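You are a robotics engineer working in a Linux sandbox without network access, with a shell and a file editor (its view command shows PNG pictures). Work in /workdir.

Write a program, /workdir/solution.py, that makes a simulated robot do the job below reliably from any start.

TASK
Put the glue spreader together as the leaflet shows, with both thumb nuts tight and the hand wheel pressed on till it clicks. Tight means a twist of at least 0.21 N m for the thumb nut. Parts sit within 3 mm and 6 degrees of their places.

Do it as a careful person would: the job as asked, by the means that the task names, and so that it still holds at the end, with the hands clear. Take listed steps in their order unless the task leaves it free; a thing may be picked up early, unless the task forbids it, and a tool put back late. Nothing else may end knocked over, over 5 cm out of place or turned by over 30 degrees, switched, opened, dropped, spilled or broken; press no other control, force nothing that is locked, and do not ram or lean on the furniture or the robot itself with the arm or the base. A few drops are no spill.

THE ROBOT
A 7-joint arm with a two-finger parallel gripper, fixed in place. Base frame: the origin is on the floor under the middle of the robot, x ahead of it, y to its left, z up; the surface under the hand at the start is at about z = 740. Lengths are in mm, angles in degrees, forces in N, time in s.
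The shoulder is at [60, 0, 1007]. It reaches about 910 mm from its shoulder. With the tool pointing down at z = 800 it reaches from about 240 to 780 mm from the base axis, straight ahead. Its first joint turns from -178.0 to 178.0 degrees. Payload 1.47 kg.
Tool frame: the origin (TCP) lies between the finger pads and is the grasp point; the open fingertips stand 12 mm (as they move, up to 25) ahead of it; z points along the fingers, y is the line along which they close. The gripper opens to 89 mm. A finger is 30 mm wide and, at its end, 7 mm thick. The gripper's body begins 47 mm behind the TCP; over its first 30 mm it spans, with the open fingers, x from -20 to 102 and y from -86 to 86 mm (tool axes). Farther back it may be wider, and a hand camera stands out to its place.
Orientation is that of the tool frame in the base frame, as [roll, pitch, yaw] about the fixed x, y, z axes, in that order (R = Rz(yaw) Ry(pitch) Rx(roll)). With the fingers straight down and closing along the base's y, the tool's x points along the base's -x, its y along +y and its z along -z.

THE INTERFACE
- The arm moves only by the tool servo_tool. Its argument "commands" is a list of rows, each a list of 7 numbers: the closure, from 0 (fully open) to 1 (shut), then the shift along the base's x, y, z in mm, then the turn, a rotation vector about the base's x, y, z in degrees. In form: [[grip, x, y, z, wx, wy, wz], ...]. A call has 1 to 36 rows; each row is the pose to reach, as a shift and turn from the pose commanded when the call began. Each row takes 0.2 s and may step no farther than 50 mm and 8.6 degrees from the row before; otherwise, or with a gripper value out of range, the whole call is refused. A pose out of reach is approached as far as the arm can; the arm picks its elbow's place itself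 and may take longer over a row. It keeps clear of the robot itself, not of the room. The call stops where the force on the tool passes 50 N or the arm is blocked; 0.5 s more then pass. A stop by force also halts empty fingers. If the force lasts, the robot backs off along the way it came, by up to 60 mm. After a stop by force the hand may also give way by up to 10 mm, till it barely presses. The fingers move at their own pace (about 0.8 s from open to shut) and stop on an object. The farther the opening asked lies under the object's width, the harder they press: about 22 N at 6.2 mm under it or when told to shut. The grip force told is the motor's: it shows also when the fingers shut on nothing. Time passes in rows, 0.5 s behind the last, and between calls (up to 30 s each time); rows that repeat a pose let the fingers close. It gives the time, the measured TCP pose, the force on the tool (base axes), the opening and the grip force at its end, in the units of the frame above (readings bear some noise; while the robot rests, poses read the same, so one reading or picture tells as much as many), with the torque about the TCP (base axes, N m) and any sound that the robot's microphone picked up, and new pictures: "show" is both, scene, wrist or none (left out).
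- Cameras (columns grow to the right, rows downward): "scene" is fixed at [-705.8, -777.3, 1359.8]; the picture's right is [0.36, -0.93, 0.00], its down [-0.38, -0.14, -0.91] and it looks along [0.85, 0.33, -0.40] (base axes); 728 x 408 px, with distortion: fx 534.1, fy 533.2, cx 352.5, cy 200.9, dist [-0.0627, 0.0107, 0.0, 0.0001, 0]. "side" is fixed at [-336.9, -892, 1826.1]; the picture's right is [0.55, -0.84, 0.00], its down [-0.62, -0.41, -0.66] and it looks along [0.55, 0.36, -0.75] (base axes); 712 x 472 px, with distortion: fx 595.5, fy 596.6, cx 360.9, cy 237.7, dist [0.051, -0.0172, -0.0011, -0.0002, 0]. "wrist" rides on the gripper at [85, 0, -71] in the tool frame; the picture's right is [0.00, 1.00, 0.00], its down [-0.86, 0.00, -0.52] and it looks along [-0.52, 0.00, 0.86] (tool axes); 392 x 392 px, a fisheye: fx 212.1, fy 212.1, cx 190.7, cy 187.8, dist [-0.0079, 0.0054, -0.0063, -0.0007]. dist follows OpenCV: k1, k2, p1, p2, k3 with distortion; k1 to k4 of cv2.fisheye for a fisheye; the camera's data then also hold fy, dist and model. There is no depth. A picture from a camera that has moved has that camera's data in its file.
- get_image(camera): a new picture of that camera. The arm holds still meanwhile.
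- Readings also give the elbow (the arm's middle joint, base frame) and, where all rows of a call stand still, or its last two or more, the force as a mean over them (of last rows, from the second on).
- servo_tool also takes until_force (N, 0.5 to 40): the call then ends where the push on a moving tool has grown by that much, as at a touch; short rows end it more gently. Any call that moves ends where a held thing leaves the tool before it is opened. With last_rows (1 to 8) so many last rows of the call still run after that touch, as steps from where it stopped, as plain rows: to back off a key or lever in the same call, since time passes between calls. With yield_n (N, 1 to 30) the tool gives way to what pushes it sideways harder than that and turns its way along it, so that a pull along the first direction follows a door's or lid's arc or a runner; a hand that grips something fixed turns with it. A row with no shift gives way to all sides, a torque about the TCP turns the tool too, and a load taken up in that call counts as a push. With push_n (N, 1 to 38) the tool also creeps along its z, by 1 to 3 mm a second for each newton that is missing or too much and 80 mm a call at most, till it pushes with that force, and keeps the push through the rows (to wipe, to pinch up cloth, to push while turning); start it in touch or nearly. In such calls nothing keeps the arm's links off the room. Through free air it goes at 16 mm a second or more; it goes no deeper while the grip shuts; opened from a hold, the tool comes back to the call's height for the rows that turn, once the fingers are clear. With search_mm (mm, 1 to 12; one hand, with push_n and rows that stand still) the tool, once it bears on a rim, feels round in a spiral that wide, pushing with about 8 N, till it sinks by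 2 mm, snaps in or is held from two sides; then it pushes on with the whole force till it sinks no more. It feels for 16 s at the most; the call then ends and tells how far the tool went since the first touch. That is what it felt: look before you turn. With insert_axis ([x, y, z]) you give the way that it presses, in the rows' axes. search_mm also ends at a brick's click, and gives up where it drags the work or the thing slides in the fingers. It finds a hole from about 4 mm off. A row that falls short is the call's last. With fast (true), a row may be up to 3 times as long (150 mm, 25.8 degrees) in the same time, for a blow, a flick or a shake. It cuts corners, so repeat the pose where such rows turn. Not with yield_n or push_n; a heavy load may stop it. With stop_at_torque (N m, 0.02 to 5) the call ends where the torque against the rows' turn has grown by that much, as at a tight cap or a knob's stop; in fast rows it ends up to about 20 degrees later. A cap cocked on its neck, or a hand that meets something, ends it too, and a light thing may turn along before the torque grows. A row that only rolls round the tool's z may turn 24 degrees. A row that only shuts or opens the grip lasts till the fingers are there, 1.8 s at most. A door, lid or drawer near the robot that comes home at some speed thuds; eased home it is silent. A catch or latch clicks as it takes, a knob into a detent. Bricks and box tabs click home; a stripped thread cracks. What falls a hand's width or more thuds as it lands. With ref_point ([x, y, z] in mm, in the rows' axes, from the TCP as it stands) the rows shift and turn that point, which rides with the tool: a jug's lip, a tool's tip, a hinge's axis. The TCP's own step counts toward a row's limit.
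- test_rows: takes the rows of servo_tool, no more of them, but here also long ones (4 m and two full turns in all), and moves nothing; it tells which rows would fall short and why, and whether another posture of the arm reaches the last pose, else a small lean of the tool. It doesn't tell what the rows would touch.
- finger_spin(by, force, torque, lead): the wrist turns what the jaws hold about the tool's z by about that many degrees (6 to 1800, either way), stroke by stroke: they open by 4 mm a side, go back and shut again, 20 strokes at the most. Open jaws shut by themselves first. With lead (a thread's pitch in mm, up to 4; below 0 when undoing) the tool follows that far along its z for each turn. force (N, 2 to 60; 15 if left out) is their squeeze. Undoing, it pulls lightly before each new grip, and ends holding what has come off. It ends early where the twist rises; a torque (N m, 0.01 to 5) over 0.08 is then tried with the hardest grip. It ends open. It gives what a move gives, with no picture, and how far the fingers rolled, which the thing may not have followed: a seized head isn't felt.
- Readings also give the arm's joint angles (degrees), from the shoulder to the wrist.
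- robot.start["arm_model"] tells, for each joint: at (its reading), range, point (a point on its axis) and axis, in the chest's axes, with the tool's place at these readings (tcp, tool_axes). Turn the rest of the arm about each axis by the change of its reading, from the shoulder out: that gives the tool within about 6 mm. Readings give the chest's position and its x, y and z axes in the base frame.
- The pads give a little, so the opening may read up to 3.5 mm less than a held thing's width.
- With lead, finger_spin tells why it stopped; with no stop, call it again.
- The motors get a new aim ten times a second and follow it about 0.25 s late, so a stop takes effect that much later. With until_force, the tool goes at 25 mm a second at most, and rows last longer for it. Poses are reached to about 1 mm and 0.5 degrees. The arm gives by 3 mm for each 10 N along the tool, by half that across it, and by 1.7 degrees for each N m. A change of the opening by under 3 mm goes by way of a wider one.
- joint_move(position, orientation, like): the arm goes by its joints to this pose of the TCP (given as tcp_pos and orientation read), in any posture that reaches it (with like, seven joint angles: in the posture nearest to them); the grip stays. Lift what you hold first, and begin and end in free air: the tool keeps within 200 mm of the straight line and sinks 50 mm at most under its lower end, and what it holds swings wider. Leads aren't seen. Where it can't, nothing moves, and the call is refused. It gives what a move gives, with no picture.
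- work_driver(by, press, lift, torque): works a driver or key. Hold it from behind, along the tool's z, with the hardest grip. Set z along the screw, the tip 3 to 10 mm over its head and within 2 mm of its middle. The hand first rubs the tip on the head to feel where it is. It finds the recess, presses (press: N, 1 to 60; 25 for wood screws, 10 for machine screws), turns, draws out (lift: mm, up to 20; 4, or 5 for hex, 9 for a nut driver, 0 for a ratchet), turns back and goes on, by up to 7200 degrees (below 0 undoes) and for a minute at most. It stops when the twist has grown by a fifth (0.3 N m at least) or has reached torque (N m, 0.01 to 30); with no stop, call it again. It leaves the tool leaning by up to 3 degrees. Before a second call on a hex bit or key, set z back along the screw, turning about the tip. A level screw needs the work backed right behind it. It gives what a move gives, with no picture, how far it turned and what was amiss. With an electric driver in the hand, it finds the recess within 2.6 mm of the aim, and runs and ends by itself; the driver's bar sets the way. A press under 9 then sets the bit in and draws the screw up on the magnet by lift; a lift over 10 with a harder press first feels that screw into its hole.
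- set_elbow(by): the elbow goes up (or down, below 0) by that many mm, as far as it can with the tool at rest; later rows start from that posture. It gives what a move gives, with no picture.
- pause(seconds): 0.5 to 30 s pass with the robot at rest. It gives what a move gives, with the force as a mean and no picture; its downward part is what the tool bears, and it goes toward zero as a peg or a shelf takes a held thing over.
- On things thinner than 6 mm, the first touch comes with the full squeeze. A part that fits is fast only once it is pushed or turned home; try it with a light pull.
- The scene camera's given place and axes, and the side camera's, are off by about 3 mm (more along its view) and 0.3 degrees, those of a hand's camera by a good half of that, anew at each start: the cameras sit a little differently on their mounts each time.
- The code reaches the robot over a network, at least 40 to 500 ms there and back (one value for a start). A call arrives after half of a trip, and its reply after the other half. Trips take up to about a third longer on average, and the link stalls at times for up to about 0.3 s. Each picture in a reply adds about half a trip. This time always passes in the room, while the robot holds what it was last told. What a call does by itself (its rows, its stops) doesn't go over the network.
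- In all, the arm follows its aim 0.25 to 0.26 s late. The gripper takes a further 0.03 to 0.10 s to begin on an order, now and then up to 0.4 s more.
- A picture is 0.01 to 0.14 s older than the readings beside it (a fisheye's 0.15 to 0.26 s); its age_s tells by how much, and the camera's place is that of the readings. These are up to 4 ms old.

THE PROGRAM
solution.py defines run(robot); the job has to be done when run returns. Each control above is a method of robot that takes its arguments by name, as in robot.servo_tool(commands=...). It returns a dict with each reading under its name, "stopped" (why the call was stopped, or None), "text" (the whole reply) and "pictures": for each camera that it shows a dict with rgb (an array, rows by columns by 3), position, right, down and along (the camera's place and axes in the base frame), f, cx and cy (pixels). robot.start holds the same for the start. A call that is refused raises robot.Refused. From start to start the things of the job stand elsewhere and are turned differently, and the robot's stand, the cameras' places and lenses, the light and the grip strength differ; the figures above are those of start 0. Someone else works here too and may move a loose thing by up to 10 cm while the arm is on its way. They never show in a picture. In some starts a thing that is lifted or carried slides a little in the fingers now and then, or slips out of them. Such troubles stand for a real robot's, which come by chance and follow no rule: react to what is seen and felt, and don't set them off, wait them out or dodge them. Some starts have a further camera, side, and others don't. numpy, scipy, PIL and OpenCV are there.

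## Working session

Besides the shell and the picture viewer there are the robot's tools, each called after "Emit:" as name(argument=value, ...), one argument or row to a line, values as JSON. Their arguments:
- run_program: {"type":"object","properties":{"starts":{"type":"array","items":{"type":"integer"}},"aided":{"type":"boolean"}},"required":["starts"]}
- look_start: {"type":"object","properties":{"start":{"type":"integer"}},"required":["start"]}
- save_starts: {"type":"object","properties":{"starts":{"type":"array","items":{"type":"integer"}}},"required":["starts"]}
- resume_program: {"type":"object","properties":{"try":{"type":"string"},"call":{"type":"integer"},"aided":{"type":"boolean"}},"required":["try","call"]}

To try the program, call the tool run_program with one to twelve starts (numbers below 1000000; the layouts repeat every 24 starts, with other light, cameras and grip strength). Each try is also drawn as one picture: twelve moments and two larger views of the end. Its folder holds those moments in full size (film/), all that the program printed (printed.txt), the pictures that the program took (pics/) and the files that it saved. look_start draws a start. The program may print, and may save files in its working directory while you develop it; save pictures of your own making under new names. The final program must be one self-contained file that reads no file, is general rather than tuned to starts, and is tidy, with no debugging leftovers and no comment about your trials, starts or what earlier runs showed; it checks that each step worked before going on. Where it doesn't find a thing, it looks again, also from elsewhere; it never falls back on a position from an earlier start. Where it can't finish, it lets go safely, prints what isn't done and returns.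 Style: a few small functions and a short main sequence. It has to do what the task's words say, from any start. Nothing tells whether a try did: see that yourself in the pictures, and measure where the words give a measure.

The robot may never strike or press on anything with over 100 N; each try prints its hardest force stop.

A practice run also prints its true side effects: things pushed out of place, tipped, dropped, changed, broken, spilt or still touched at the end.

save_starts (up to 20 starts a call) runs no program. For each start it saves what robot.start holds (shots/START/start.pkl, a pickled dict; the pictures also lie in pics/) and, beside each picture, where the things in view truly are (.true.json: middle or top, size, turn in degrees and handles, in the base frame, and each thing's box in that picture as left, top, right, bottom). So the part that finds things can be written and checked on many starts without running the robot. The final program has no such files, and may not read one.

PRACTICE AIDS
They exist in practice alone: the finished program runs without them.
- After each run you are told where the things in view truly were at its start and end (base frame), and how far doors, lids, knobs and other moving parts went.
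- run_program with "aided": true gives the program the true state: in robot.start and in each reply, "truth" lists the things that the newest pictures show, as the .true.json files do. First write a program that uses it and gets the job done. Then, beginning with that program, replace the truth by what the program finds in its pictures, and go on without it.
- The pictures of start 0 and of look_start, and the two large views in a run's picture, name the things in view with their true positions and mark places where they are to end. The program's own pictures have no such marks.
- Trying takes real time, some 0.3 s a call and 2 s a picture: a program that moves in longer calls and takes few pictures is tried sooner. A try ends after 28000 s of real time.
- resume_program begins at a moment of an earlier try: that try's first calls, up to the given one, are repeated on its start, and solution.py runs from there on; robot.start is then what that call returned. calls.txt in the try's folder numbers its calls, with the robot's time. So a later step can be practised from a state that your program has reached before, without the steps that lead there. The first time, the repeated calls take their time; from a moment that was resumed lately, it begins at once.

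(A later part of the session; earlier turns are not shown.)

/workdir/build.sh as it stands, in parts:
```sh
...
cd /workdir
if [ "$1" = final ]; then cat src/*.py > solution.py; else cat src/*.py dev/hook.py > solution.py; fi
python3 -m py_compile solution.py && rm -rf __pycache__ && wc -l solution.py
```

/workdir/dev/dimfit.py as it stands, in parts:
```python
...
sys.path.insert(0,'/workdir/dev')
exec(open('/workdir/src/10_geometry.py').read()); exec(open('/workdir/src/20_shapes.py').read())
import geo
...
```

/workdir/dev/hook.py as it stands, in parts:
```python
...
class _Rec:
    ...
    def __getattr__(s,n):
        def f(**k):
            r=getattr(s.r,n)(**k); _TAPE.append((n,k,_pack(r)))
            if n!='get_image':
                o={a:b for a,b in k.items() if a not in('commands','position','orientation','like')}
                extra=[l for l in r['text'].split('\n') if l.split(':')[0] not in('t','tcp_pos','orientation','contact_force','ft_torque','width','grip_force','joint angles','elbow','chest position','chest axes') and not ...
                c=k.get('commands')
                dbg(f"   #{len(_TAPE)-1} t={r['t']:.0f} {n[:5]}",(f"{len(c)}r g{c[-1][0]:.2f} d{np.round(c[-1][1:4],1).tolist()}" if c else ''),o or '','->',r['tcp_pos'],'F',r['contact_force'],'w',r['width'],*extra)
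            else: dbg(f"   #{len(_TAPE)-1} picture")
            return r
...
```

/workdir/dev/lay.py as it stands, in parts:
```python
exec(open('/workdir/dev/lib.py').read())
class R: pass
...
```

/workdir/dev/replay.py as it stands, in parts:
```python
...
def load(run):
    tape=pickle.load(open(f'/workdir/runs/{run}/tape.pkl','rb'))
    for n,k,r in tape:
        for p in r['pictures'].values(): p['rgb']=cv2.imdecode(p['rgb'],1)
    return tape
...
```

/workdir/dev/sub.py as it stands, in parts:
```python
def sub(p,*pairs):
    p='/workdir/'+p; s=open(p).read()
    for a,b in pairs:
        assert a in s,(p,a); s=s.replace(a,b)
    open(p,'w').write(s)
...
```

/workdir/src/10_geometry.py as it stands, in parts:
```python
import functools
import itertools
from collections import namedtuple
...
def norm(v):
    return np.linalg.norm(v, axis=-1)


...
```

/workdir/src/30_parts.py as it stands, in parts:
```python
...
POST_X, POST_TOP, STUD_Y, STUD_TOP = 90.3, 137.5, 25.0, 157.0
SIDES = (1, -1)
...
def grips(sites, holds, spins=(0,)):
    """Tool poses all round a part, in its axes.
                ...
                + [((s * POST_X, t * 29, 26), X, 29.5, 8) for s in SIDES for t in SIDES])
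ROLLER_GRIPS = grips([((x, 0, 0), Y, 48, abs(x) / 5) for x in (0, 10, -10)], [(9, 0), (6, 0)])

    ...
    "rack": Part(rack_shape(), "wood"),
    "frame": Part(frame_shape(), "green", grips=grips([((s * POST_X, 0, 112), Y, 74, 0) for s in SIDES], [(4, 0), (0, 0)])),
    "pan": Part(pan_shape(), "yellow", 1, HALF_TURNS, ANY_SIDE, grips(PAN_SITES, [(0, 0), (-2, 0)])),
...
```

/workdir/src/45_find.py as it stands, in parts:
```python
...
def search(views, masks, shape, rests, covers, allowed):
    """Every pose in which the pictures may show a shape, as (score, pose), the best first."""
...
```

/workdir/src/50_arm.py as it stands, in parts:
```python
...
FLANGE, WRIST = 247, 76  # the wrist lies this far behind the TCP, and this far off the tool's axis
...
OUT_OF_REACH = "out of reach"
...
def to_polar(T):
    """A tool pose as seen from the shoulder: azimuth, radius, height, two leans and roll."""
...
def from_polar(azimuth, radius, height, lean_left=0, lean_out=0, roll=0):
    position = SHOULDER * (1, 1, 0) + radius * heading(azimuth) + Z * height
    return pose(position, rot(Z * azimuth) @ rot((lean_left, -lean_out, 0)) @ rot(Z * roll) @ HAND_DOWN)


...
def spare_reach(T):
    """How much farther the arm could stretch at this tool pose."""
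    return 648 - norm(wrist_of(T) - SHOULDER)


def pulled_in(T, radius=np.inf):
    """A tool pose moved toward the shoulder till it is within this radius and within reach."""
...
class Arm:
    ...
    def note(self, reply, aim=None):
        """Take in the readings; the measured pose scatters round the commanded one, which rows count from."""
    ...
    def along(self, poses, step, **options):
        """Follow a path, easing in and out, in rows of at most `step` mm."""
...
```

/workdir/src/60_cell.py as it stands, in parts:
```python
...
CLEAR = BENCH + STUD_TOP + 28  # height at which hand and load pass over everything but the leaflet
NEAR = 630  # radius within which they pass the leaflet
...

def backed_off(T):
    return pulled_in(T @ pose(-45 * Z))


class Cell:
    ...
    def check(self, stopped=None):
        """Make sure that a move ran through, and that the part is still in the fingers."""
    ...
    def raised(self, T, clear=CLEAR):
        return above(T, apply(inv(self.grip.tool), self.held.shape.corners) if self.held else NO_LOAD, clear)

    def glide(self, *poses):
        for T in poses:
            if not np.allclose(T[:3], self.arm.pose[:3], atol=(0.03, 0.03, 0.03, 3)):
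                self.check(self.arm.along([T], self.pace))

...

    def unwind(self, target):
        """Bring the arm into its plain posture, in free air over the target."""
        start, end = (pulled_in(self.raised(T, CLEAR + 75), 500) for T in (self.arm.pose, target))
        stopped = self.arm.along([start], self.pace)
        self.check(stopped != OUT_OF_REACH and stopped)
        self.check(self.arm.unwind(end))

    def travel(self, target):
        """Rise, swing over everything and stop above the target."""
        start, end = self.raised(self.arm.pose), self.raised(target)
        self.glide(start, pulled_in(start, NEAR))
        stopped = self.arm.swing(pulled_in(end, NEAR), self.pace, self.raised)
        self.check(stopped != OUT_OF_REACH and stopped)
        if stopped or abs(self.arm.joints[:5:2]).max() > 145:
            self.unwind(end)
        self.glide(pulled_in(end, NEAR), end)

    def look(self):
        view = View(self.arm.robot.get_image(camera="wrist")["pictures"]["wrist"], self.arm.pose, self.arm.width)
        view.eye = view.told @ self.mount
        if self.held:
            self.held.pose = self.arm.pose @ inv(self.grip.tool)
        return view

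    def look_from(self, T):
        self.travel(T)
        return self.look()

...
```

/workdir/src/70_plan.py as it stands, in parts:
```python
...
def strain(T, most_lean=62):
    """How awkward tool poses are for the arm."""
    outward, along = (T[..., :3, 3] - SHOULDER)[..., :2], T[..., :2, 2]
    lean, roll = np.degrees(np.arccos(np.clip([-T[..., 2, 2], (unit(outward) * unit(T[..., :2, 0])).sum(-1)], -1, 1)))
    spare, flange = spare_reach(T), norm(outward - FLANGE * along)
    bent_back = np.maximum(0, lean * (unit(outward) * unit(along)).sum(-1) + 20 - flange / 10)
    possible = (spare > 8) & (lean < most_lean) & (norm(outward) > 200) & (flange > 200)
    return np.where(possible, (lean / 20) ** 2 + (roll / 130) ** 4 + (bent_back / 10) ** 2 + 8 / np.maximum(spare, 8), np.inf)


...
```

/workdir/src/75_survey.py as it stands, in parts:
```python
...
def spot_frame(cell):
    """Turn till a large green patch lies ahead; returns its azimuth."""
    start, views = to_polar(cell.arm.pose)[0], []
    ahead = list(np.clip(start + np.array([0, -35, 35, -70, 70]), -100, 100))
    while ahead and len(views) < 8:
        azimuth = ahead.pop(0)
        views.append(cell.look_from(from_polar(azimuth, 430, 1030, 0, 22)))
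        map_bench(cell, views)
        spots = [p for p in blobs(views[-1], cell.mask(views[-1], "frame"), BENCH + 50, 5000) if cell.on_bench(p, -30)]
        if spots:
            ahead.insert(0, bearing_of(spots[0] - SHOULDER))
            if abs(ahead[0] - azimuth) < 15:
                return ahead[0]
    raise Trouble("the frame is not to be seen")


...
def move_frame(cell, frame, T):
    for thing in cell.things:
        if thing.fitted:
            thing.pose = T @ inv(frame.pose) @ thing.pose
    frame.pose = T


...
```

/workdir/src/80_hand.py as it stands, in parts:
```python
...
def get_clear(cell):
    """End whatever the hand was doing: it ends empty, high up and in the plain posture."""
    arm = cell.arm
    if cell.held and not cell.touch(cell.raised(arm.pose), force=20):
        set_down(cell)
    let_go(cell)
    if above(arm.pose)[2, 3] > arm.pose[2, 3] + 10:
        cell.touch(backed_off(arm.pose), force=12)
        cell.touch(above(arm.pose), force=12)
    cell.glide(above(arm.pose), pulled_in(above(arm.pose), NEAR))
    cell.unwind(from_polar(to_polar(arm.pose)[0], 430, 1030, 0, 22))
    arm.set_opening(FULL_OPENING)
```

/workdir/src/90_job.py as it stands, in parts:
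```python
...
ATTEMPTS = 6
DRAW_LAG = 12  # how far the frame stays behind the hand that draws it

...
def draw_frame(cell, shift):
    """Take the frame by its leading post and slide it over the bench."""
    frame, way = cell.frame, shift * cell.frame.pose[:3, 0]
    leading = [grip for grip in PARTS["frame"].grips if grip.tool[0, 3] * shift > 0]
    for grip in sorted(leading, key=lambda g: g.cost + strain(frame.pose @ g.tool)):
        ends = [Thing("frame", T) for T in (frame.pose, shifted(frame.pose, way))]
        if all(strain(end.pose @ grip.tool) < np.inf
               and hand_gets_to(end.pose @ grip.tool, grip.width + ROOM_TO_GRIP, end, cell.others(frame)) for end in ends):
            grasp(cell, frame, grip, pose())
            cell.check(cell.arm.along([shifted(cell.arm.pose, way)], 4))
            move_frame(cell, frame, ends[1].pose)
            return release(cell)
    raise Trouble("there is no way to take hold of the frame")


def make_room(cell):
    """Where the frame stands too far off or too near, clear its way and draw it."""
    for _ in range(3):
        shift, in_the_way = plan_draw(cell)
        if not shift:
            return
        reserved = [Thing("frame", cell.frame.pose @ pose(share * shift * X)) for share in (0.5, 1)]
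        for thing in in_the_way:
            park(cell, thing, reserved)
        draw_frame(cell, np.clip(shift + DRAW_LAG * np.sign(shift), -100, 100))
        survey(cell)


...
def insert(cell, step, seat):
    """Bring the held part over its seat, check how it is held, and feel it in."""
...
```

```bash
cd /workdir && cat > /tmp/j.py <<'E'
import sys,pickle,numpy as np
def show(run,a,b):
    tape=pickle.load(open(f'/workdir/runs/{run}/tape.pkl','rb'))
    for i in range(a,b):
        n,k,r=tape[i]
        if 'joint angles' in r: print(i,n[:5],np.round(r['tcp_pos']),np.round(r['joint angles']),np.round(r['elbow']),r['width'])
show('019_start40',60,104)
print(); 
E
python3 /tmp/j.py; grep -n -B22 ">> set_down" runs/019_start28/log.txt | cut -c1-200
```

```text
61 servo [ 265. -232.  950.] [  81.   44. -137.  146.   30.   71.   33.] [ 124.  165. 1245.] 14.0
62 servo [ 267. -235.  833.] [  76.   29. -121.  157.   36.   46.   33.] [ 132.  105. 1274.] 14.0
64 servo [ 267. -236.  788.] [  67.   18. -110.  159.   34.   32.   36.] [ 133.   51. 1290.] 14.0
65 servo [ 267. -236.  788.] [  67.   18. -110.  159.   34.   32.   36.] [ 133.   51. 1290.] 2.8
66 servo [ 266. -235.  814.] [  73.   26. -117.  158.   36.   41.   33.] [ 136.   88. 1282.] 2.8
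67 servo [ 264. -235.  974.] [  80.   44. -139.  143.   29.   75.   32.] [ 123.  168. 1242.] 2.8
68 servo [ 384. -540.  972.] [  90.  -42. -130.   69.  -32.   82.    6.] [ 100. -224. 1202.] 2.8
70 servo [ 382. -541.  813.] [  89.  -51. -134.   83.  -39.   63.   11.] [  91. -250. 1159.] 2.8
71 servo [ 382. -541.  813.] [  89.  -51. -134.   83.  -39.   63.   11.] [  91. -250. 1159.] 2.8
72 servo [ 382. -542.  812.] [  89.  -51. -134.   83.  -39.   63.   11.] [  92. -253. 1162.] 2.8
73 servo [ 384. -540.  802.] [  89.  -52. -135.   83.  -39.   62.   12.] [  91. -254. 1159.] 2.8
74 servo [ 384. -541.  802.] [  89.  -52. -135.   83.  -40.   61.   12.] [  94. -252. 1159.] 10.0
75 servo [ 384. -540.  846.] [  88.  -48. -132.   82.  -38.   66.   11.] [  88. -244. 1173.] 10.0
77 servo [ 383. -542.  950.] [  89.  -43. -129.   72.  -32.   79.    7.] [  96. -227. 1197.] 10.0
78 servo [ 293. -365.  952.] [  76.   16. -137.  133.   17.   52.  150.] [ 106.   31. 1298.] 10.0
80 servo [ 293. -365.  952.] [  76.   15. -137.  133.   17.   52.  150.] [ 106.   31. 1298.] 46.1
81 servo [ 293. -371.  815.] [  75.   -8. -134.  141.   -6.   26.  166.] [  78.  -80. 1292.] 46.1
83 servo [ 297. -372.  771.] [  81.  -17. -142.  140.  -21.   20.  176.] [  70. -130. 1274.] 46.1
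84 servo [ 296. -372.  771.] [  81.  -17. -142.  140.  -21.   21.  176.] [  70. -130. 1274.] 34.2
85 servo [ 296. -372.  795.] [  77.  -12. -137.  141.  -14.   24.  171.] [  70. -102. 1283.] 34.2
86 servo [ 296. -373.  957.] [  73.   14. -134.  130.   16.   53.  149.] [ 104.   22. 1299.] 34.2
87 servo [  50. -474.  955.] [  59.   -8. -148.  109.   -4.   71.    2.] [  36.  -87. 1295.] 34.2
88 servo [  50. -474. 1030.] [  56.   -6. -145.   99.   -4.   83.    2.] [  41.  -78. 1293.] 34.2
89 servo [  49. -474. 1031.] [  56.   -6. -145.   99.   -4.   83.    2.] [  41.  -78. 1293.] 34.2
90 servo [  50. -472.  956.] [  54.   -8. -143.  109.   -5.   71.    3.] [  36.  -86. 1292.] 34.2
91 servo [  49. -472.  788.] [  60.  -24. -150.  120.  -16.   47.   10.] [   3. -151. 1256.] 34.2
92 servo [  50. -473.  786.] [  60.  -24. -151.  120.  -16.   47.   10.] [   2. -155. 1255.] 34.2
93 servo [  49. -472.  774.] [  62.  -26. -152.  120.  -17.   46.   11.] [   2. -162. 1250.] 34.2
94 servo [  49. -472.  774.] [  62.  -26. -152.  120.  -17.   46.   11.] [   2. -162. 1250.] 41.7
95 servo [  50. -477.  819.] [  60.  -21. -149.  118.  -14.   52.    9.] [  10. -142. 1263.] 41.7
96 servo [  49. -477.  819.] [  60.  -21. -149.  118.  -14.   52.    9.] [  10. -142. 1263.] 41.7
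97 servo [  49. -483.  863.] [  58.  -18. -147.  114.  -11.   58.    7.] [  14. -126. 1272.] 41.7
98 servo [  49. -483.  952.] [  57.  -11. -146.  107.   -6.   71.    4.] [  31.  -98. 1287.] 41.7
99 servo [  49. -483. 1027.] [  55.   -9. -143.   97.   -5.   83.    3.] [  36.  -90. 1290.] 41.7
100 joint [  50. -430. 1030.] [-66. -28. -23. 138. -16.  46.  12.] [   6.   76. 1289.] 41.7
101 servo [  50. -430. 1030.] [-66. -28. -22. 138. -16.  46.  12.] [   6.   76. 1289.] 88.6
102 servo [ 112. -427. 1020.] [-60. -22. -21. 133. -11.  53.   8.] [   9.   44. 1300.] 88.6

473-   #308 t=1093 servo 12r g0.50 d[-0.6, 0.1, 45.0] {'until_force': 8} -> [492.2, 51.7, 961.2] F [0.3, -0.4, 0.7] w 44.9
474-   #309 picture
475-  fit[check_seat] ['thumb nut'] match 0.45 moved [ 0.95  1.13 -0.08] [-0.48  0.89  0.29] at [492.27  50.57 885.42] -177.5
476->> do_step hand wheel
477-  plan[fetch] tool [10.3   0.   17.46] z [-0.13  0.   -0.99] w 56 c2.3 [-22. 527. 804.   4.  -6. -35.] [  7. 213. 813. -30.   5. 177.]
478->> pick hand wheel
479-   #310 t=1106 servo 12r g0.50 d[58.2, -256.5, -9.3]  -> [549.8, -203.5, 952.5] F [0.0, 0.8, 1.2] w 44.9
480-   #311 picture
481-  refit hand wheel score 0.43 moved [-1.01  1.29  0.  ] 1.0 at [ 542.27 -189.52  786.9 ]
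482-   #312 t=1107 servo 1r g0.24 d[0.0, 0.0, 0.0]  -> [549.8, -203.3, 952.6] F [-0.7, -0.7, 0.3] w 67.8 mean force: [-0.06, -0.05, 0.11]
483-   #313 t=1112 servo 24r g0.24 d[1.0, 1.3, -103.0] {'until_force': 8} -> [550.9, -203.3, 848.4] F [0.2, -0.4, 0.4] w 67.8
484-   #314 picture
485-  refit hand wheel score 0.43 moved [-0.4  -1.04  0.  ] 1.3 at [ 541.19 -189.75  786.9 ]
486-   #315 t=1116 servo 12r g0.24 d[-4.1, 4.8, -44.5] {'until_force': 8} -> [546.9, -198.5, 804.3] F [-0.5, -0.4, 0.2] w 67.8
487-   #316 t=1117 servo 1r g1.00 d[0.0, 0.0, 0.0]  -> [546.8, -198.4, 804.3] F [0.2, 0.4, 0.5] w 56.1 mean force: [-0.18, -0.05, -0.01]
488-   #317 t=1120 servo 9r g1.00 d[14.4, -22.8, 0.0] {'until_force': 20} -> [561.7, -222.0, 803.4] F [0.0, -0.6, -1.2] w 56.1
489->> insert hand wheel
490-   #318 t=1123 servo 12r g1.00 d[0.2, -0.8, 166.2]  -> [561.0, -222.5, 971.0] F [0.2, 0.1, -1.0] w 56.1
491-   #319 t=1129 servo 24r g1.00 d[-313.2, 248.1, -2.4]  -> [258.7, 24.6, 967.7] F [-0.5, 0.6, -1.5] w 55.5 out of reach, approached as far as the arm can: row 23 (row 23: the arm would meet the rob
492-   #320 t=1132 servo 7r g1.00 d[0.0, 0.0, 76.1]  -> [260.2, 24.8, 1044.0] F [0.2, 0.2, 0.2] w 53.4
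493->> get_clear
494-   #321 t=1132 servo 1r g1.00 d[1.3, 0.2, 0.2] {'until_force': 20} -> [261.0, 24.3, 1045.0] F [-0.5, -0.8, -0.5] w 53.4
495:>> set_down
```

```bash
cd /workdir && grep -o "out of reach.*" runs/019*/log.txt | cut -c1-260; sed -n 86,92p runs/019_start40/calls.txt | cut -c1-200; cat > solution.py <<'E'
import numpy as np
def run(robot):
    s=robot.start; p=s['tcp_pos']; o=s['orientation']; print(p,o,s['joint angles'])
    for name,k in [('same',dict(position=p,orientation=o,like=[-45,0,0,110,0,70,0])),
                   ('up',dict(position=[p[0],p[1],p[2]+40],orientation=o,like=[-45,0,0,110,0,70,0])),
                   ('mid',dict(position=p,orientation=o,like=[0,0,-90,110,0,70,0])),
                   ('in',dict(position=[50,-430,1030],orientation=o,like=[-45,0,0,110,0,70,0])),
                   ('in2',dict(position=[50,-400,1060],orientation=o,like=[-45,0,0,110,0,70,0])),
                   ('same2',dict(position=p,orientation=o,like=[-45,0,0,110,0,70,0]))]:
        try:
            r=robot.joint_move(**k); print(name,r['joint angles'],r['width'],r['t'])
        except robot.Refused as e: print(name,'refused',e)
E
```

```text
runs/019_start28/log.txt:out of reach, approached as far as the arm can: row 23 (row 23: the arm would meet the robot's body; short by 4.0 mm and 2.0 degrees)
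86 215.8 s servo_tool
87 220.6 s servo_tool
88 222.5 s servo_tool
89 223.4 s servo_tool
90 225.5 s servo_tool
91 233.3 s servo_tool
92 234.1 s servo_tool
```

Emit:
resume_program(
  try="019_start40",
  call=88,
  aided=true,
)

```text
start 40: the program ran to its end; ended at 223 s after 6 calls; force stops 0; side effects: bearing low is still touched; picture: runs/020_start40/film.png
truly, at the start (base frame, mm): spreader frame middle [408.0, -496.0, 819.0], turned 132.0 degrees; glue pan middle [305.0, -208.0, 756.0], turned 72.0 degrees; brass bearing middle [669.0, -220.0, 749.0], turned -93.0 degrees; tall bearing middle [757.0, -176.0, 765.0], turned 132.0 degrees; brass bearing middle [299.0, -374.0, 749.0], turned -39.0 degrees; tall bearing middle [543.0, -457.0, 765.0], turned 146.0 degrees; grooved roller middle [133.0, -668.0, 779.0], turned 161.0 degrees; rubber roller middle [213.0, -683.0, 779.0], turned 161.0 degrees; top bridge middle [683.0, -399.0, 755.0], turned 85.0 degrees; thumb nut middle [410.0, -289.0, 748.0], turned 168.0 degrees; thumb nut middle [561.0, -263.0, 748.0], turned -86.0 degrees; hand wheel middle [293.0, -711.0, 787.0], turned 88.0 degrees; draining rack middle [217.0, -685.0, 771.0], turned -109.0 degrees
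truly, at the end (base frame, mm): spreader frame middle [393.0, -480.0, 819.0], turned 130.0 degrees; glue pan middle [378.0, -493.0, 769.0], turned 131.0 degrees; brass bearing middle [669.0, -220.0, 749.0], turned -93.0 degrees; tall bearing middle [757.0, -176.0, 765.0], turned 132.0 degrees; brass bearing middle [50.0, -472.0, 1007.0], turned 90.0 degrees; tall bearing middle [543.0, -457.0, 765.0], turned 146.0 degrees; grooved roller middle [133.0, -668.0, 779.0], turned 161.0 degrees; rubber roller middle [213.0, -683.0, 779.0], turned 161.0 degrees; top bridge middle [683.0, -399.0, 755.0], turned 85.0 degrees; thumb nut middle [410.0, -289.0, 748.0], turned 168.0 degrees; thumb nut middle [561.0, -263.0, 748.0], turned -86.0 degrees; hand wheel middle [293.0, -711.0, 787.0], turned 88.0 degrees; draining rack middle [217.0, -685.0, 771.0], turned -109.0 degrees
[49.9, -474.8, 1030.9] [-180.0, 7.4, -89.9] [55.2, -6.6, -144.1, 98.6, -3.8, 83.4, 1.8]
same refused it found no way there; nothing moved
up refused it found no way there; nothing moved
mid refused it found no way there; nothing moved
in refused it found no way there; nothing moved
in2 refused it found no way there; nothing moved
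same2 refused it found no way there; nothing moved
```

```bash
cd /workdir && cat > solution.py <<'E'
import numpy as np
def run(robot):
    s=robot.start; p=s['tcp_pos']; o=s['orientation']; J=s['joint angles']
    for name,k in [('nolike',dict(position=[50,-430,1030],orientation=o)),
                   ('near',dict(position=p,orientation=o,like=[30,0,-120,100,0,80,0])),
                   ('near2',dict(position=p,orientation=o,like=[0,0,-90,100,0,80,0])),
                   ('near3',dict(position=p,orientation=o,like=[-45,0,-45,100,0,80,0])),
                   ('lean',dict(position=[50,-430,1030],orientation=[180,-22,-90],like=[-45,0,0,110,0,70,0])),
                   ('lean',dict(position=[50,-430,1030],orientation=[180,22,-90],like=[-45,0,0,110,0,70,0])),
                   ('full',dict(position=p,orientation=o,like=[-90,0,0,100,0,80,0]))]:
        try:
            r=robot.joint_move(**k); print(name,r['joint angles'],r['width'],r['t'])
        except robot.Refused as e: print(name,'refused',e)
E
```

```text
(no output)
```

Emit:
resume_program(
  try="019_start40",
  call=88,
  aided=true,
)

```text
start 40: the program ran to its end; ended at 231 s after 7 calls; force stops 0; side effects: bearing low is still touched; picture: runs/021_start40/film.png
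truly, at the start (base frame, mm): spreader frame middle [408.0, -496.0, 819.0], turned 132.0 degrees; glue pan middle [305.0, -208.0, 756.0], turned 72.0 degrees; brass bearing middle [669.0, -220.0, 749.0], turned -93.0 degrees; tall bearing middle [757.0, -176.0, 765.0], turned 132.0 degrees; brass bearing middle [299.0, -374.0, 749.0], turned -39.0 degrees; tall bearing middle [543.0, -457.0, 765.0], turned 146.0 degrees; grooved roller middle [133.0, -668.0, 779.0], turned 161.0 degrees; rubber roller middle [213.0, -683.0, 779.0], turned 161.0 degrees; top bridge middle [683.0, -399.0, 755.0], turned 85.0 degrees; thumb nut middle [410.0, -289.0, 748.0], turned 168.0 degrees; thumb nut middle [561.0, -263.0, 748.0], turned -86.0 degrees; hand wheel middle [293.0, -711.0, 787.0], turned 88.0 degrees; draining rack middle [217.0, -685.0, 771.0], turned -109.0 degrees
truly, at the end (base frame, mm): spreader frame middle [393.0, -480.0, 819.0], turned 130.0 degrees; glue pan middle [378.0, -493.0, 769.0], turned 131.0 degrees; brass bearing middle [669.0, -220.0, 749.0], turned -93.0 degrees; tall bearing middle [757.0, -176.0, 765.0], turned 132.0 degrees; brass bearing middle [50.0, -472.0, 1007.0], turned 90.0 degrees; tall bearing middle [543.0, -457.0, 765.0], turned 146.0 degrees; grooved roller middle [133.0, -668.0, 779.0], turned 161.0 degrees; rubber roller middle [213.0, -683.0, 779.0], turned 161.0 degrees; top bridge middle [683.0, -399.0, 755.0], turned 85.0 degrees; thumb nut middle [410.0, -289.0, 748.0], turned 168.0 degrees; thumb nut middle [561.0, -263.0, 748.0], turned -86.0 degrees; hand wheel middle [293.0, -711.0, 787.0], turned 88.0 degrees; draining rack middle [217.0, -685.0, 771.0], turned -109.0 degrees
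nolike [10.1, 12.7, -107.9, 108.7, 11.0, 82.8, -11.2] 33.9 224.0
near [28.9, -11.8, -113.9, 98.6, -10.2, 84.0, 6.8] 33.9 225.3
near2 refused it found no way there; nothing moved
near3 refused it found no way there; nothing moved
lean [-64.9, -27.7, -23.6, 138.1, -15.9, 46.4, 10.6] 33.9 228.0
lean [-68.6, 10.4, -25.0, 93.2, 2.8, 99.2, -4.3] 33.9 229.8
full [-91.8, 5.5, 0.7, 98.6, -0.1, 83.5, -1.3] 33.9 231.0
```

```bash
cd /workdir && grep -n -E "^>> |^   frame|!!" runs/019_start31/log.txt | head -24 | cut -c1-160; grep -n -A14 ">> draw_frame" runs/019_start31/log.txt | cut -c1-200; grep -n -B16 "did not get hold" runs/019_start31/log.txt | cut -c1-220
```

```text
1:>> get_clear
6:>> survey
35:   frame  [394.2 113.3 818.5] -16.3 tilt 0
50:>> make_room
51:>> draw_frame
60:>> release
63:>> survey
98:   frame  [397.4 113.  818.5] -16.4 tilt 0
113:>> draw_frame
122:>> release
125:>> survey
159:   frame  [401.  112.2 818.5] -16.3 tilt 0
175:>> do_step pan
177:>> pick pan
189:!! TROUBLE the pan slipped out of the fingers
190:>> get_clear
198:>> survey
229:>> find_astray pan 0
230:>> inspect pan
258:   frame  [401.2 112.3 818.5] -16.4 tilt 0
273:>> make_room
274:>> do_step pan
276:>> pick pan
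290:>> insert pan
51:>> draw_frame
52-   #29 t=77 servo 16r g0.00 d[85.8, -25.6, -0.0]  -> [487.1, 106.6, 950.0] F [0.6, -0.2, -0.2] w 88.8
53-   #30 picture
54-  refit frame score 0.40 moved [ 0.11  0.68 -0.  ] -0.3 at [399.81 132.18 740.  ]
55-   #31 t=79 servo 1r g0.03 d[0.0, 0.0, 0.0]  -> [486.9, 106.6, 949.9] F [0.3, -0.5, -0.1] w 86.1 mean force: [-0.16, -0.04, -0.2]
56-   #32 t=81 servo 11r g0.03 d[-0.1, 0.0, -39.6] {'until_force': 8} -> [486.1, 105.9, 910.4] F [-0.2, -0.3, -0.9] w 86.1
57-   #33 t=85 servo 13r g0.03 d[0.0, 0.1, -45.0] {'until_force': 8} -> [486.4, 105.7, 865.3] F [-0.6, -0.1, -0.1] w 86.1
58-   #34 t=86 servo 1r g1.00 d[0.0, 0.0, 0.0]  -> [486.4, 106.4, 865.6] F [0.0, 0.5, 0.3] w 74.2 mean force: [0.18, 0.35, 0.34]
59-   #35 t=89 servo 12r g1.00 d[30.8, -8.8, 0.2]  -> [505.9, 101.4, 860.8] F [-18.0, 3.0, 0.7] w 74.2
60->> release
61-   #36 t=92 servo 1r g0.08 d[0.0, 0.0, 0.0]  -> [505.9, 101.4, 860.7] F [-0.1, 0.2, -0.3] w 82.3 mean force: [-0.12, 0.02, -0.03]
62-   #37 t=95 servo 12r g0.08 d[-7.1, 2.8, 41.4] {'until_force': 8} -> [510.1, 100.7, 907.7] F [0.4, 1.0, -0.9] w 82.3
63->> survey
64-   #38 t=96 servo 5r g0.08 d[2.7, -0.5, 44.2]  -> [513.3, 100.9, 952.1] F [0.1, 0.2, 0.1] w 82.3
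65-   #39 t=97 servo 1r g0.08 d[-0.5, -0.0, -0.3]  -> [512.1, 101.0, 950.8] F [0.3, -0.8, 0.0] w 82.3
--
113:>> draw_frame
114-   #60 t=152 servo 16r g0.08 d[86.5, -25.9, -0.1]  -> [489.7, 105.9, 949.5] F [-0.8, -0.9, 0.6] w 82.3
115-   #61 picture
116-  refit frame score 0.40 moved [ 0.35  0.18 -0.  ] -0.2 at [403.2  131.29 740.  ]
117-   #62 t=154 servo 1r g0.03 d[0.0, 0.0, 0.0]  -> [490.0, 106.3, 950.0] F [0.1, 0.2, -0.3] w 86.1 mean force: [-0.1, 0.05, 0.07]
118-   #63 t=156 servo 11r g0.03 d[0.2, -0.3, -39.6] {'until_force': 8} -> [490.0, 105.9, 910.9] F [0.1, -0.1, 0.5] w 86.1
119-   #64 t=160 servo 13r g0.03 d[-0.0, -0.1, -45.1] {'until_force': 8} -> [489.5, 105.5, 865.5] F [0.7, -0.9, -0.4] w 86.1
120-   #65 t=161 servo 1r g1.00 d[0.0, 0.0, 0.0]  -> [489.7, 105.9, 865.8] F [-0.2, 0.3, 1.5] w 73.8 mean force: [-0.06, 0.16, 0.21]
121-   #66 t=164 servo 11r g1.00 d[30.7, -8.7, 0.4]  -> [512.1, 99.9, 860.5] F [-14.8, 3.3, -0.8] w 73.8
122->> release
123-   #67 t=166 servo 1r g0.08 d[0.0, 0.0, 0.0]  -> [512.2, 99.9, 860.5] F [-0.3, -0.4, -0.1] w 81.9 mean force: [-0.25, 0.13, -0.26]
124-   #68 t=168 servo 12r g0.08 d[-4.9, 2.2, 41.2] {'until_force': 8} -> [515.4, 99.0, 906.3] F [0.2, -0.7, 0.5] w 81.9
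125->> survey
126-   #69 t=170 servo 5r g0.08 d[1.9, -0.8, 44.7]  -> [517.6, 96.7, 950.8] F [-0.1, -0.5, 0.3] w 81.9
127-   #70 t=172 servo 8r g0.08 d[-29.8, -157.7, 69.6]  -> [486.8, -59.6, 1022.1] F [-1.1, -0.6, -0.2] w 81.9
344->> do_step brass bearing
345-  no plan[fetch]
346->> park brass bearing
347-  plan[park] tool [-8.49  8.49 31.5 ] z [ 0.5  -0.5  -0.71] w 39 c21.7 [ 40. 835. 771. -16.  42. -21.] [ 58. 565. 771. -38.  24. -58.]
348->> pick brass bearing
349-   #195 t=518 servo 5r g0.67 d[-0.1, -0.5, 67.1]  -> [485.1, 80.9, 953.5] F [0.3, 0.6, -0.4] w 29.7
350-   #196 t=521 servo 12r g0.67 d[51.2, 331.3, -0.5]  -> [536.6, 412.6, 952.9] F [-0.4, -0.4, -0.1] w 29.7
351-   #197 t=523 servo 8r g0.67 d[132.7, 114.5, 0.1]  -> [669.6, 527.3, 953.9] F [-0.2, 0.3, -0.3] w 29.7
352-   #198 picture
353-  refit brass bearing score 0.47 moved [-3.48 -0.42 -0.  ] -1.9 at [709.64 537.67 740.  ]
354-   #199 t=524 servo 1r g0.43 d[0.0, 0.0, 0.0]  -> [669.7, 527.0, 954.2] F [-0.5, 0.3, 0.7] w 50.7 mean force: [-0.03, -0.04, 0.11]
355-   #200 t=532 servo 34r g0.43 d[-1.7, -2.1, -150.2] {'until_force': 8} -> [668.2, 524.0, 803.2] F [-0.5, -0.9, -0.1] w 50.7
356-   #201 picture
357-  refit brass bearing score 0.46 moved [-0.21  0.37 -0.  ] -1.0 at [709.21 537.65 740.  ]
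358-   #202 t=535 servo 12r g0.43 d[29.8, 9.8, -31.8] {'until_force': 8} -> [697.8, 534.0, 771.4] F [-0.5, -0.2, -0.5] w 50.7
359-   #203 t=536 servo 1r g1.00 d[0.0, 0.0, 0.0]  -> [697.5, 534.2, 772.5] F [-0.3, 0.0, 1.9] w 21.1 mean force: [0.12, -0.14, 1.45]
360:!! TROUBLE the fingers did not get hold of the brass bearing
```

```bash
cd /workdir && cat > /tmp/j.py <<'E'
import sys,pickle,numpy as np,glob,re
for d in sorted(glob.glob('/workdir/runs/019*')):
    L=open(d+'/log.txt').read().split('\n'); tape=None
    for j,l in enumerate(L):
        if l.startswith('>> draw_frame'):
            tape=tape or pickle.load(open(d+'/tape.pkl','rb'))
            k=next(k for k in range(j,len(L)) if L[k].startswith('>> release')); i=int(re.search(r'#(\d+)',L[k-1])[1])
            a,b=tape[i-1][2],tape[i][2]
            f=[x for x in L[:j] if x.startswith('   frame')][-1]; g=next(x for x in L[j:] if x.startswith('   frame'))
            P=lambda s:np.array([float(x) for x in re.search(r'\[(.*?)\]',s)[1].split()])
            print(d[-7:],'cmd %.0f hand %.0f frame %.0f'%(np.linalg.norm(tape[i][1]['commands'][-1][1:4]),np.linalg.norm(np.subtract(b['tcp_pos'],a['tcp_pos'])),np.linalg.norm(P(f)-P(g))),a['orientation'],b['orientation'],b['contact_force'],b['ft_torque'],b['grip_force'],np.round(b['joint angles']))
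E
python3 /tmp/j.py
```

```text
start25 cmd 72 hand 64 frame 47 [179.8, 0.0, 29.4] [179.7, -1.0, 29.7] [13.2, 8.6, -0.5] [-0.37, -0.43, 0.02] 27.8 [ 30.  -3.  -4. 138.  -1.  44.  -3.]
start31 cmd 32 hand 21 frame 3 [-179.9, -0.2, -16.6] [179.7, 1.4, -16.3] [-18.0, 3.0, 0.7] [-0.14, 0.34, -0.12] 27.7 [-12.   8.  25. 127.  -4.  47.  32.]
start31 cmd 32 hand 24 frame 4 [180.0, 0.0, -16.6] [179.6, 1.2, -16.3] [-14.8, 3.3, -0.8] [-0.22, 0.27, -0.13] 28.3 [-22.  10.  35. 126.  -7.  48.  34.]
start32 cmd 99 hand 91 frame 75 [-179.9, -0.1, -5.0] [-179.9, -1.1, -4.7] [16.6, -1.6, -0.3] [-0.41, -0.12, 0.19] 27.8 [ 51.   4. -42. 131.   4.  44.  11.]
start32 cmd 52 hand 47 frame 40 [179.8, 0.0, -3.0] [179.7, -0.8, -2.4] [13.7, 0.6, -0.4] [0.01, -0.21, 0.49] 27.9 [105.  20. -97. 137.  26.  48.  -7.]
start40 cmd 32 hand 26 frame 21 [-179.8, 0.1, -48.3] [-179.9, -0.8, -48.7] [11.3, -10.2, -1.5] [-0.51, 0.15, -0.41] 28.3 [-27.  13. -33. 121.  10.  48. -17.]
start45 cmd 52 hand 45 frame 38 [179.9, -0.1, -25.0] [179.7, -0.9, -25.4] [16.1, -6.4, -0.9] [-0.47, -0.05, -0.41] 28.0 [  0.  13. -37. 122.  10.  47. -18.]
```

```bash
cd /workdir && export OMP_NUM_THREADS=1 OPENBLAS_NUM_THREADS=1 && python3 - <<'E'
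import sys; sys.path.insert(0,'/workdir/dev')
from sub import sub,redef
s=open('/workdir/src/50_arm.py').read()
a=s.index('    def unwind(self')
s=s[:a]+'''    def unwind(self, target):
        """Go by the joints into the plain posture with the elbow up, if there is a way."""
        azimuth, angles = float(to_polar(target)[0]), Rotation.from_matrix(target[:3, :3]).as_euler("xyz", True)
        for first_joint in (azimuth, azimuth / 2):
            with contextlib.suppress(self.robot.Refused):
                return self.note(self.robot.joint_move(position=target[:3, 3].tolist(), orientation=angles.tolist(),
                                                       like=[first_joint, -20, 0, 130, 0, 50, 0]), target)
        return None


'''
open('/workdir/src/50_arm.py','w').write(s)
sub('src/10_geometry.py',('import functools\n','import contextlib\nimport functools\n'))
s=open('/workdir/src/60_cell.py').read()
a=s.index('    def unwind(self'); b=s.index('    def look(self')
s=s[:a]+'''    def unwind(self, target):
        """Bring the arm into its plain posture, in free air and facing the target."""
        stopped = self.arm.along([pulled_in(self.raised(self.arm.pose, CLEAR + 75), 500)], self.pace)
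        self.check(stopped != OUT_OF_REACH and stopped)
        self.check(self.arm.unwind(self.raised(at_rest(to_polar(target)[0]), CLEAR + 75)))

    def travel(self, target):
        """Rise, swing over everything and stop above the target."""
        start, end = self.raised(self.arm.pose), self.raised(target)
        self.glide(start, pulled_in(start, NEAR))
        swing = functools.partial(self.arm.swing, pulled_in(end, NEAR), self.pace, self.raised)
        stopped = swing()
        if stopped == OUT_OF_REACH or not stopped and abs(self.arm.joints[[2, 4]]).max() > (145 if self.held else 90):
            self.unwind(end)
            stopped = swing()
        self.check(stopped)
        self.glide(end)

'''+s[b:]
open('/workdir/src/60_cell.py','w').write(s)
sub('src/60_cell.py',('''def backed_off(T):''','''def at_rest(azimuth):
    return from_polar(azimuth, 430, 1030, 0, 22)


def backed_off(T):'''))
sub('src/75_survey.py',('cell.look_from(from_polar(azimuth, 430, 1030, 0, 22))','cell.look_from(at_rest(azimuth))'))
sub('src/80_hand.py',('cell.unwind(from_polar(to_polar(arm.pose)[0], 430, 1030, 0, 22))','cell.unwind(arm.pose)'))
sub('src/70_plan.py',('''    spare, flange = spare_reach(T), norm(outward - FLANGE * along)
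''','''    spare, flange, camera = spare_reach(T), norm(outward - FLANGE * along), norm(outward + 111 * T[..., :2, 0] - 80 * along)
'''),('& (flange > 200)','& (flange > 200) & (camera > 135)'))
sub('src/30_parts.py',('''ROLLER_GRIPS =''','''POST_SITES = [site for s in SIDES for site in (((s * POST_X, -25, 122), X, 11.8, 0), ((s * POST_X, 0, 112), Y, 74, 20))]
ROLLER_GRIPS ='''),('grips([((s * POST_X, 0, 112), Y, 74, 0) for s in SIDES], [(4, 0), (0, 0)])','grips(POST_SITES, [(4, 0), (0, 0)])'))
sub('src/90_job.py',('DRAW_LAG = 12','DRAW_LAG = 8'),('np.clip(shift + DRAW_LAG * np.sign(shift), -100, 100)','shift + DRAW_LAG * np.sign(shift)'),
('''            move_frame(cell, frame, ends[1].pose)
''','''            cell.check(cell.arm.along([cell.arm.pose], 4))
            move_frame(cell, frame, ends[1].pose)
'''))
sub('dev/hook.py',("""extra=[l.replace(""","""extra+=[np.round(r['joint angles']).astype(int).tolist()]*(n=='joint_move' or max(abs(r['joint angles'][j]) for j in (2,4))>90); extra=[l if not isinstance(l,str) else l.replace("""))
E
./build.sh; (python3 dev/lay.py 4 20 10 5 > /tmp/l1.txt &  python3 dev/lay.py 7 18 19 11 > /tmp/l2.txt; wait); cat /tmp/l1.txt /tmp/l2.txt
```

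```text
1508 solution.py
4 L [254, 434] DRAW -60 brid:22/22 c4 129+9s
20 - [322, 502] 26+4s
10 - [350, 473] brid:15/15 c3 15+5s
5 - [383, 376] brid:15/15 c3 9+4s
7 - [439, 298] park(bras r834 lean37 c3>r469 t0) brid:15/15 c3 12+9s
18 - [379, 386] 18+7s
19 L [422, 601] 18+8s
11 L [418, 494] park(pan r784 lean22 c3>r457 t0) 15+10s
```

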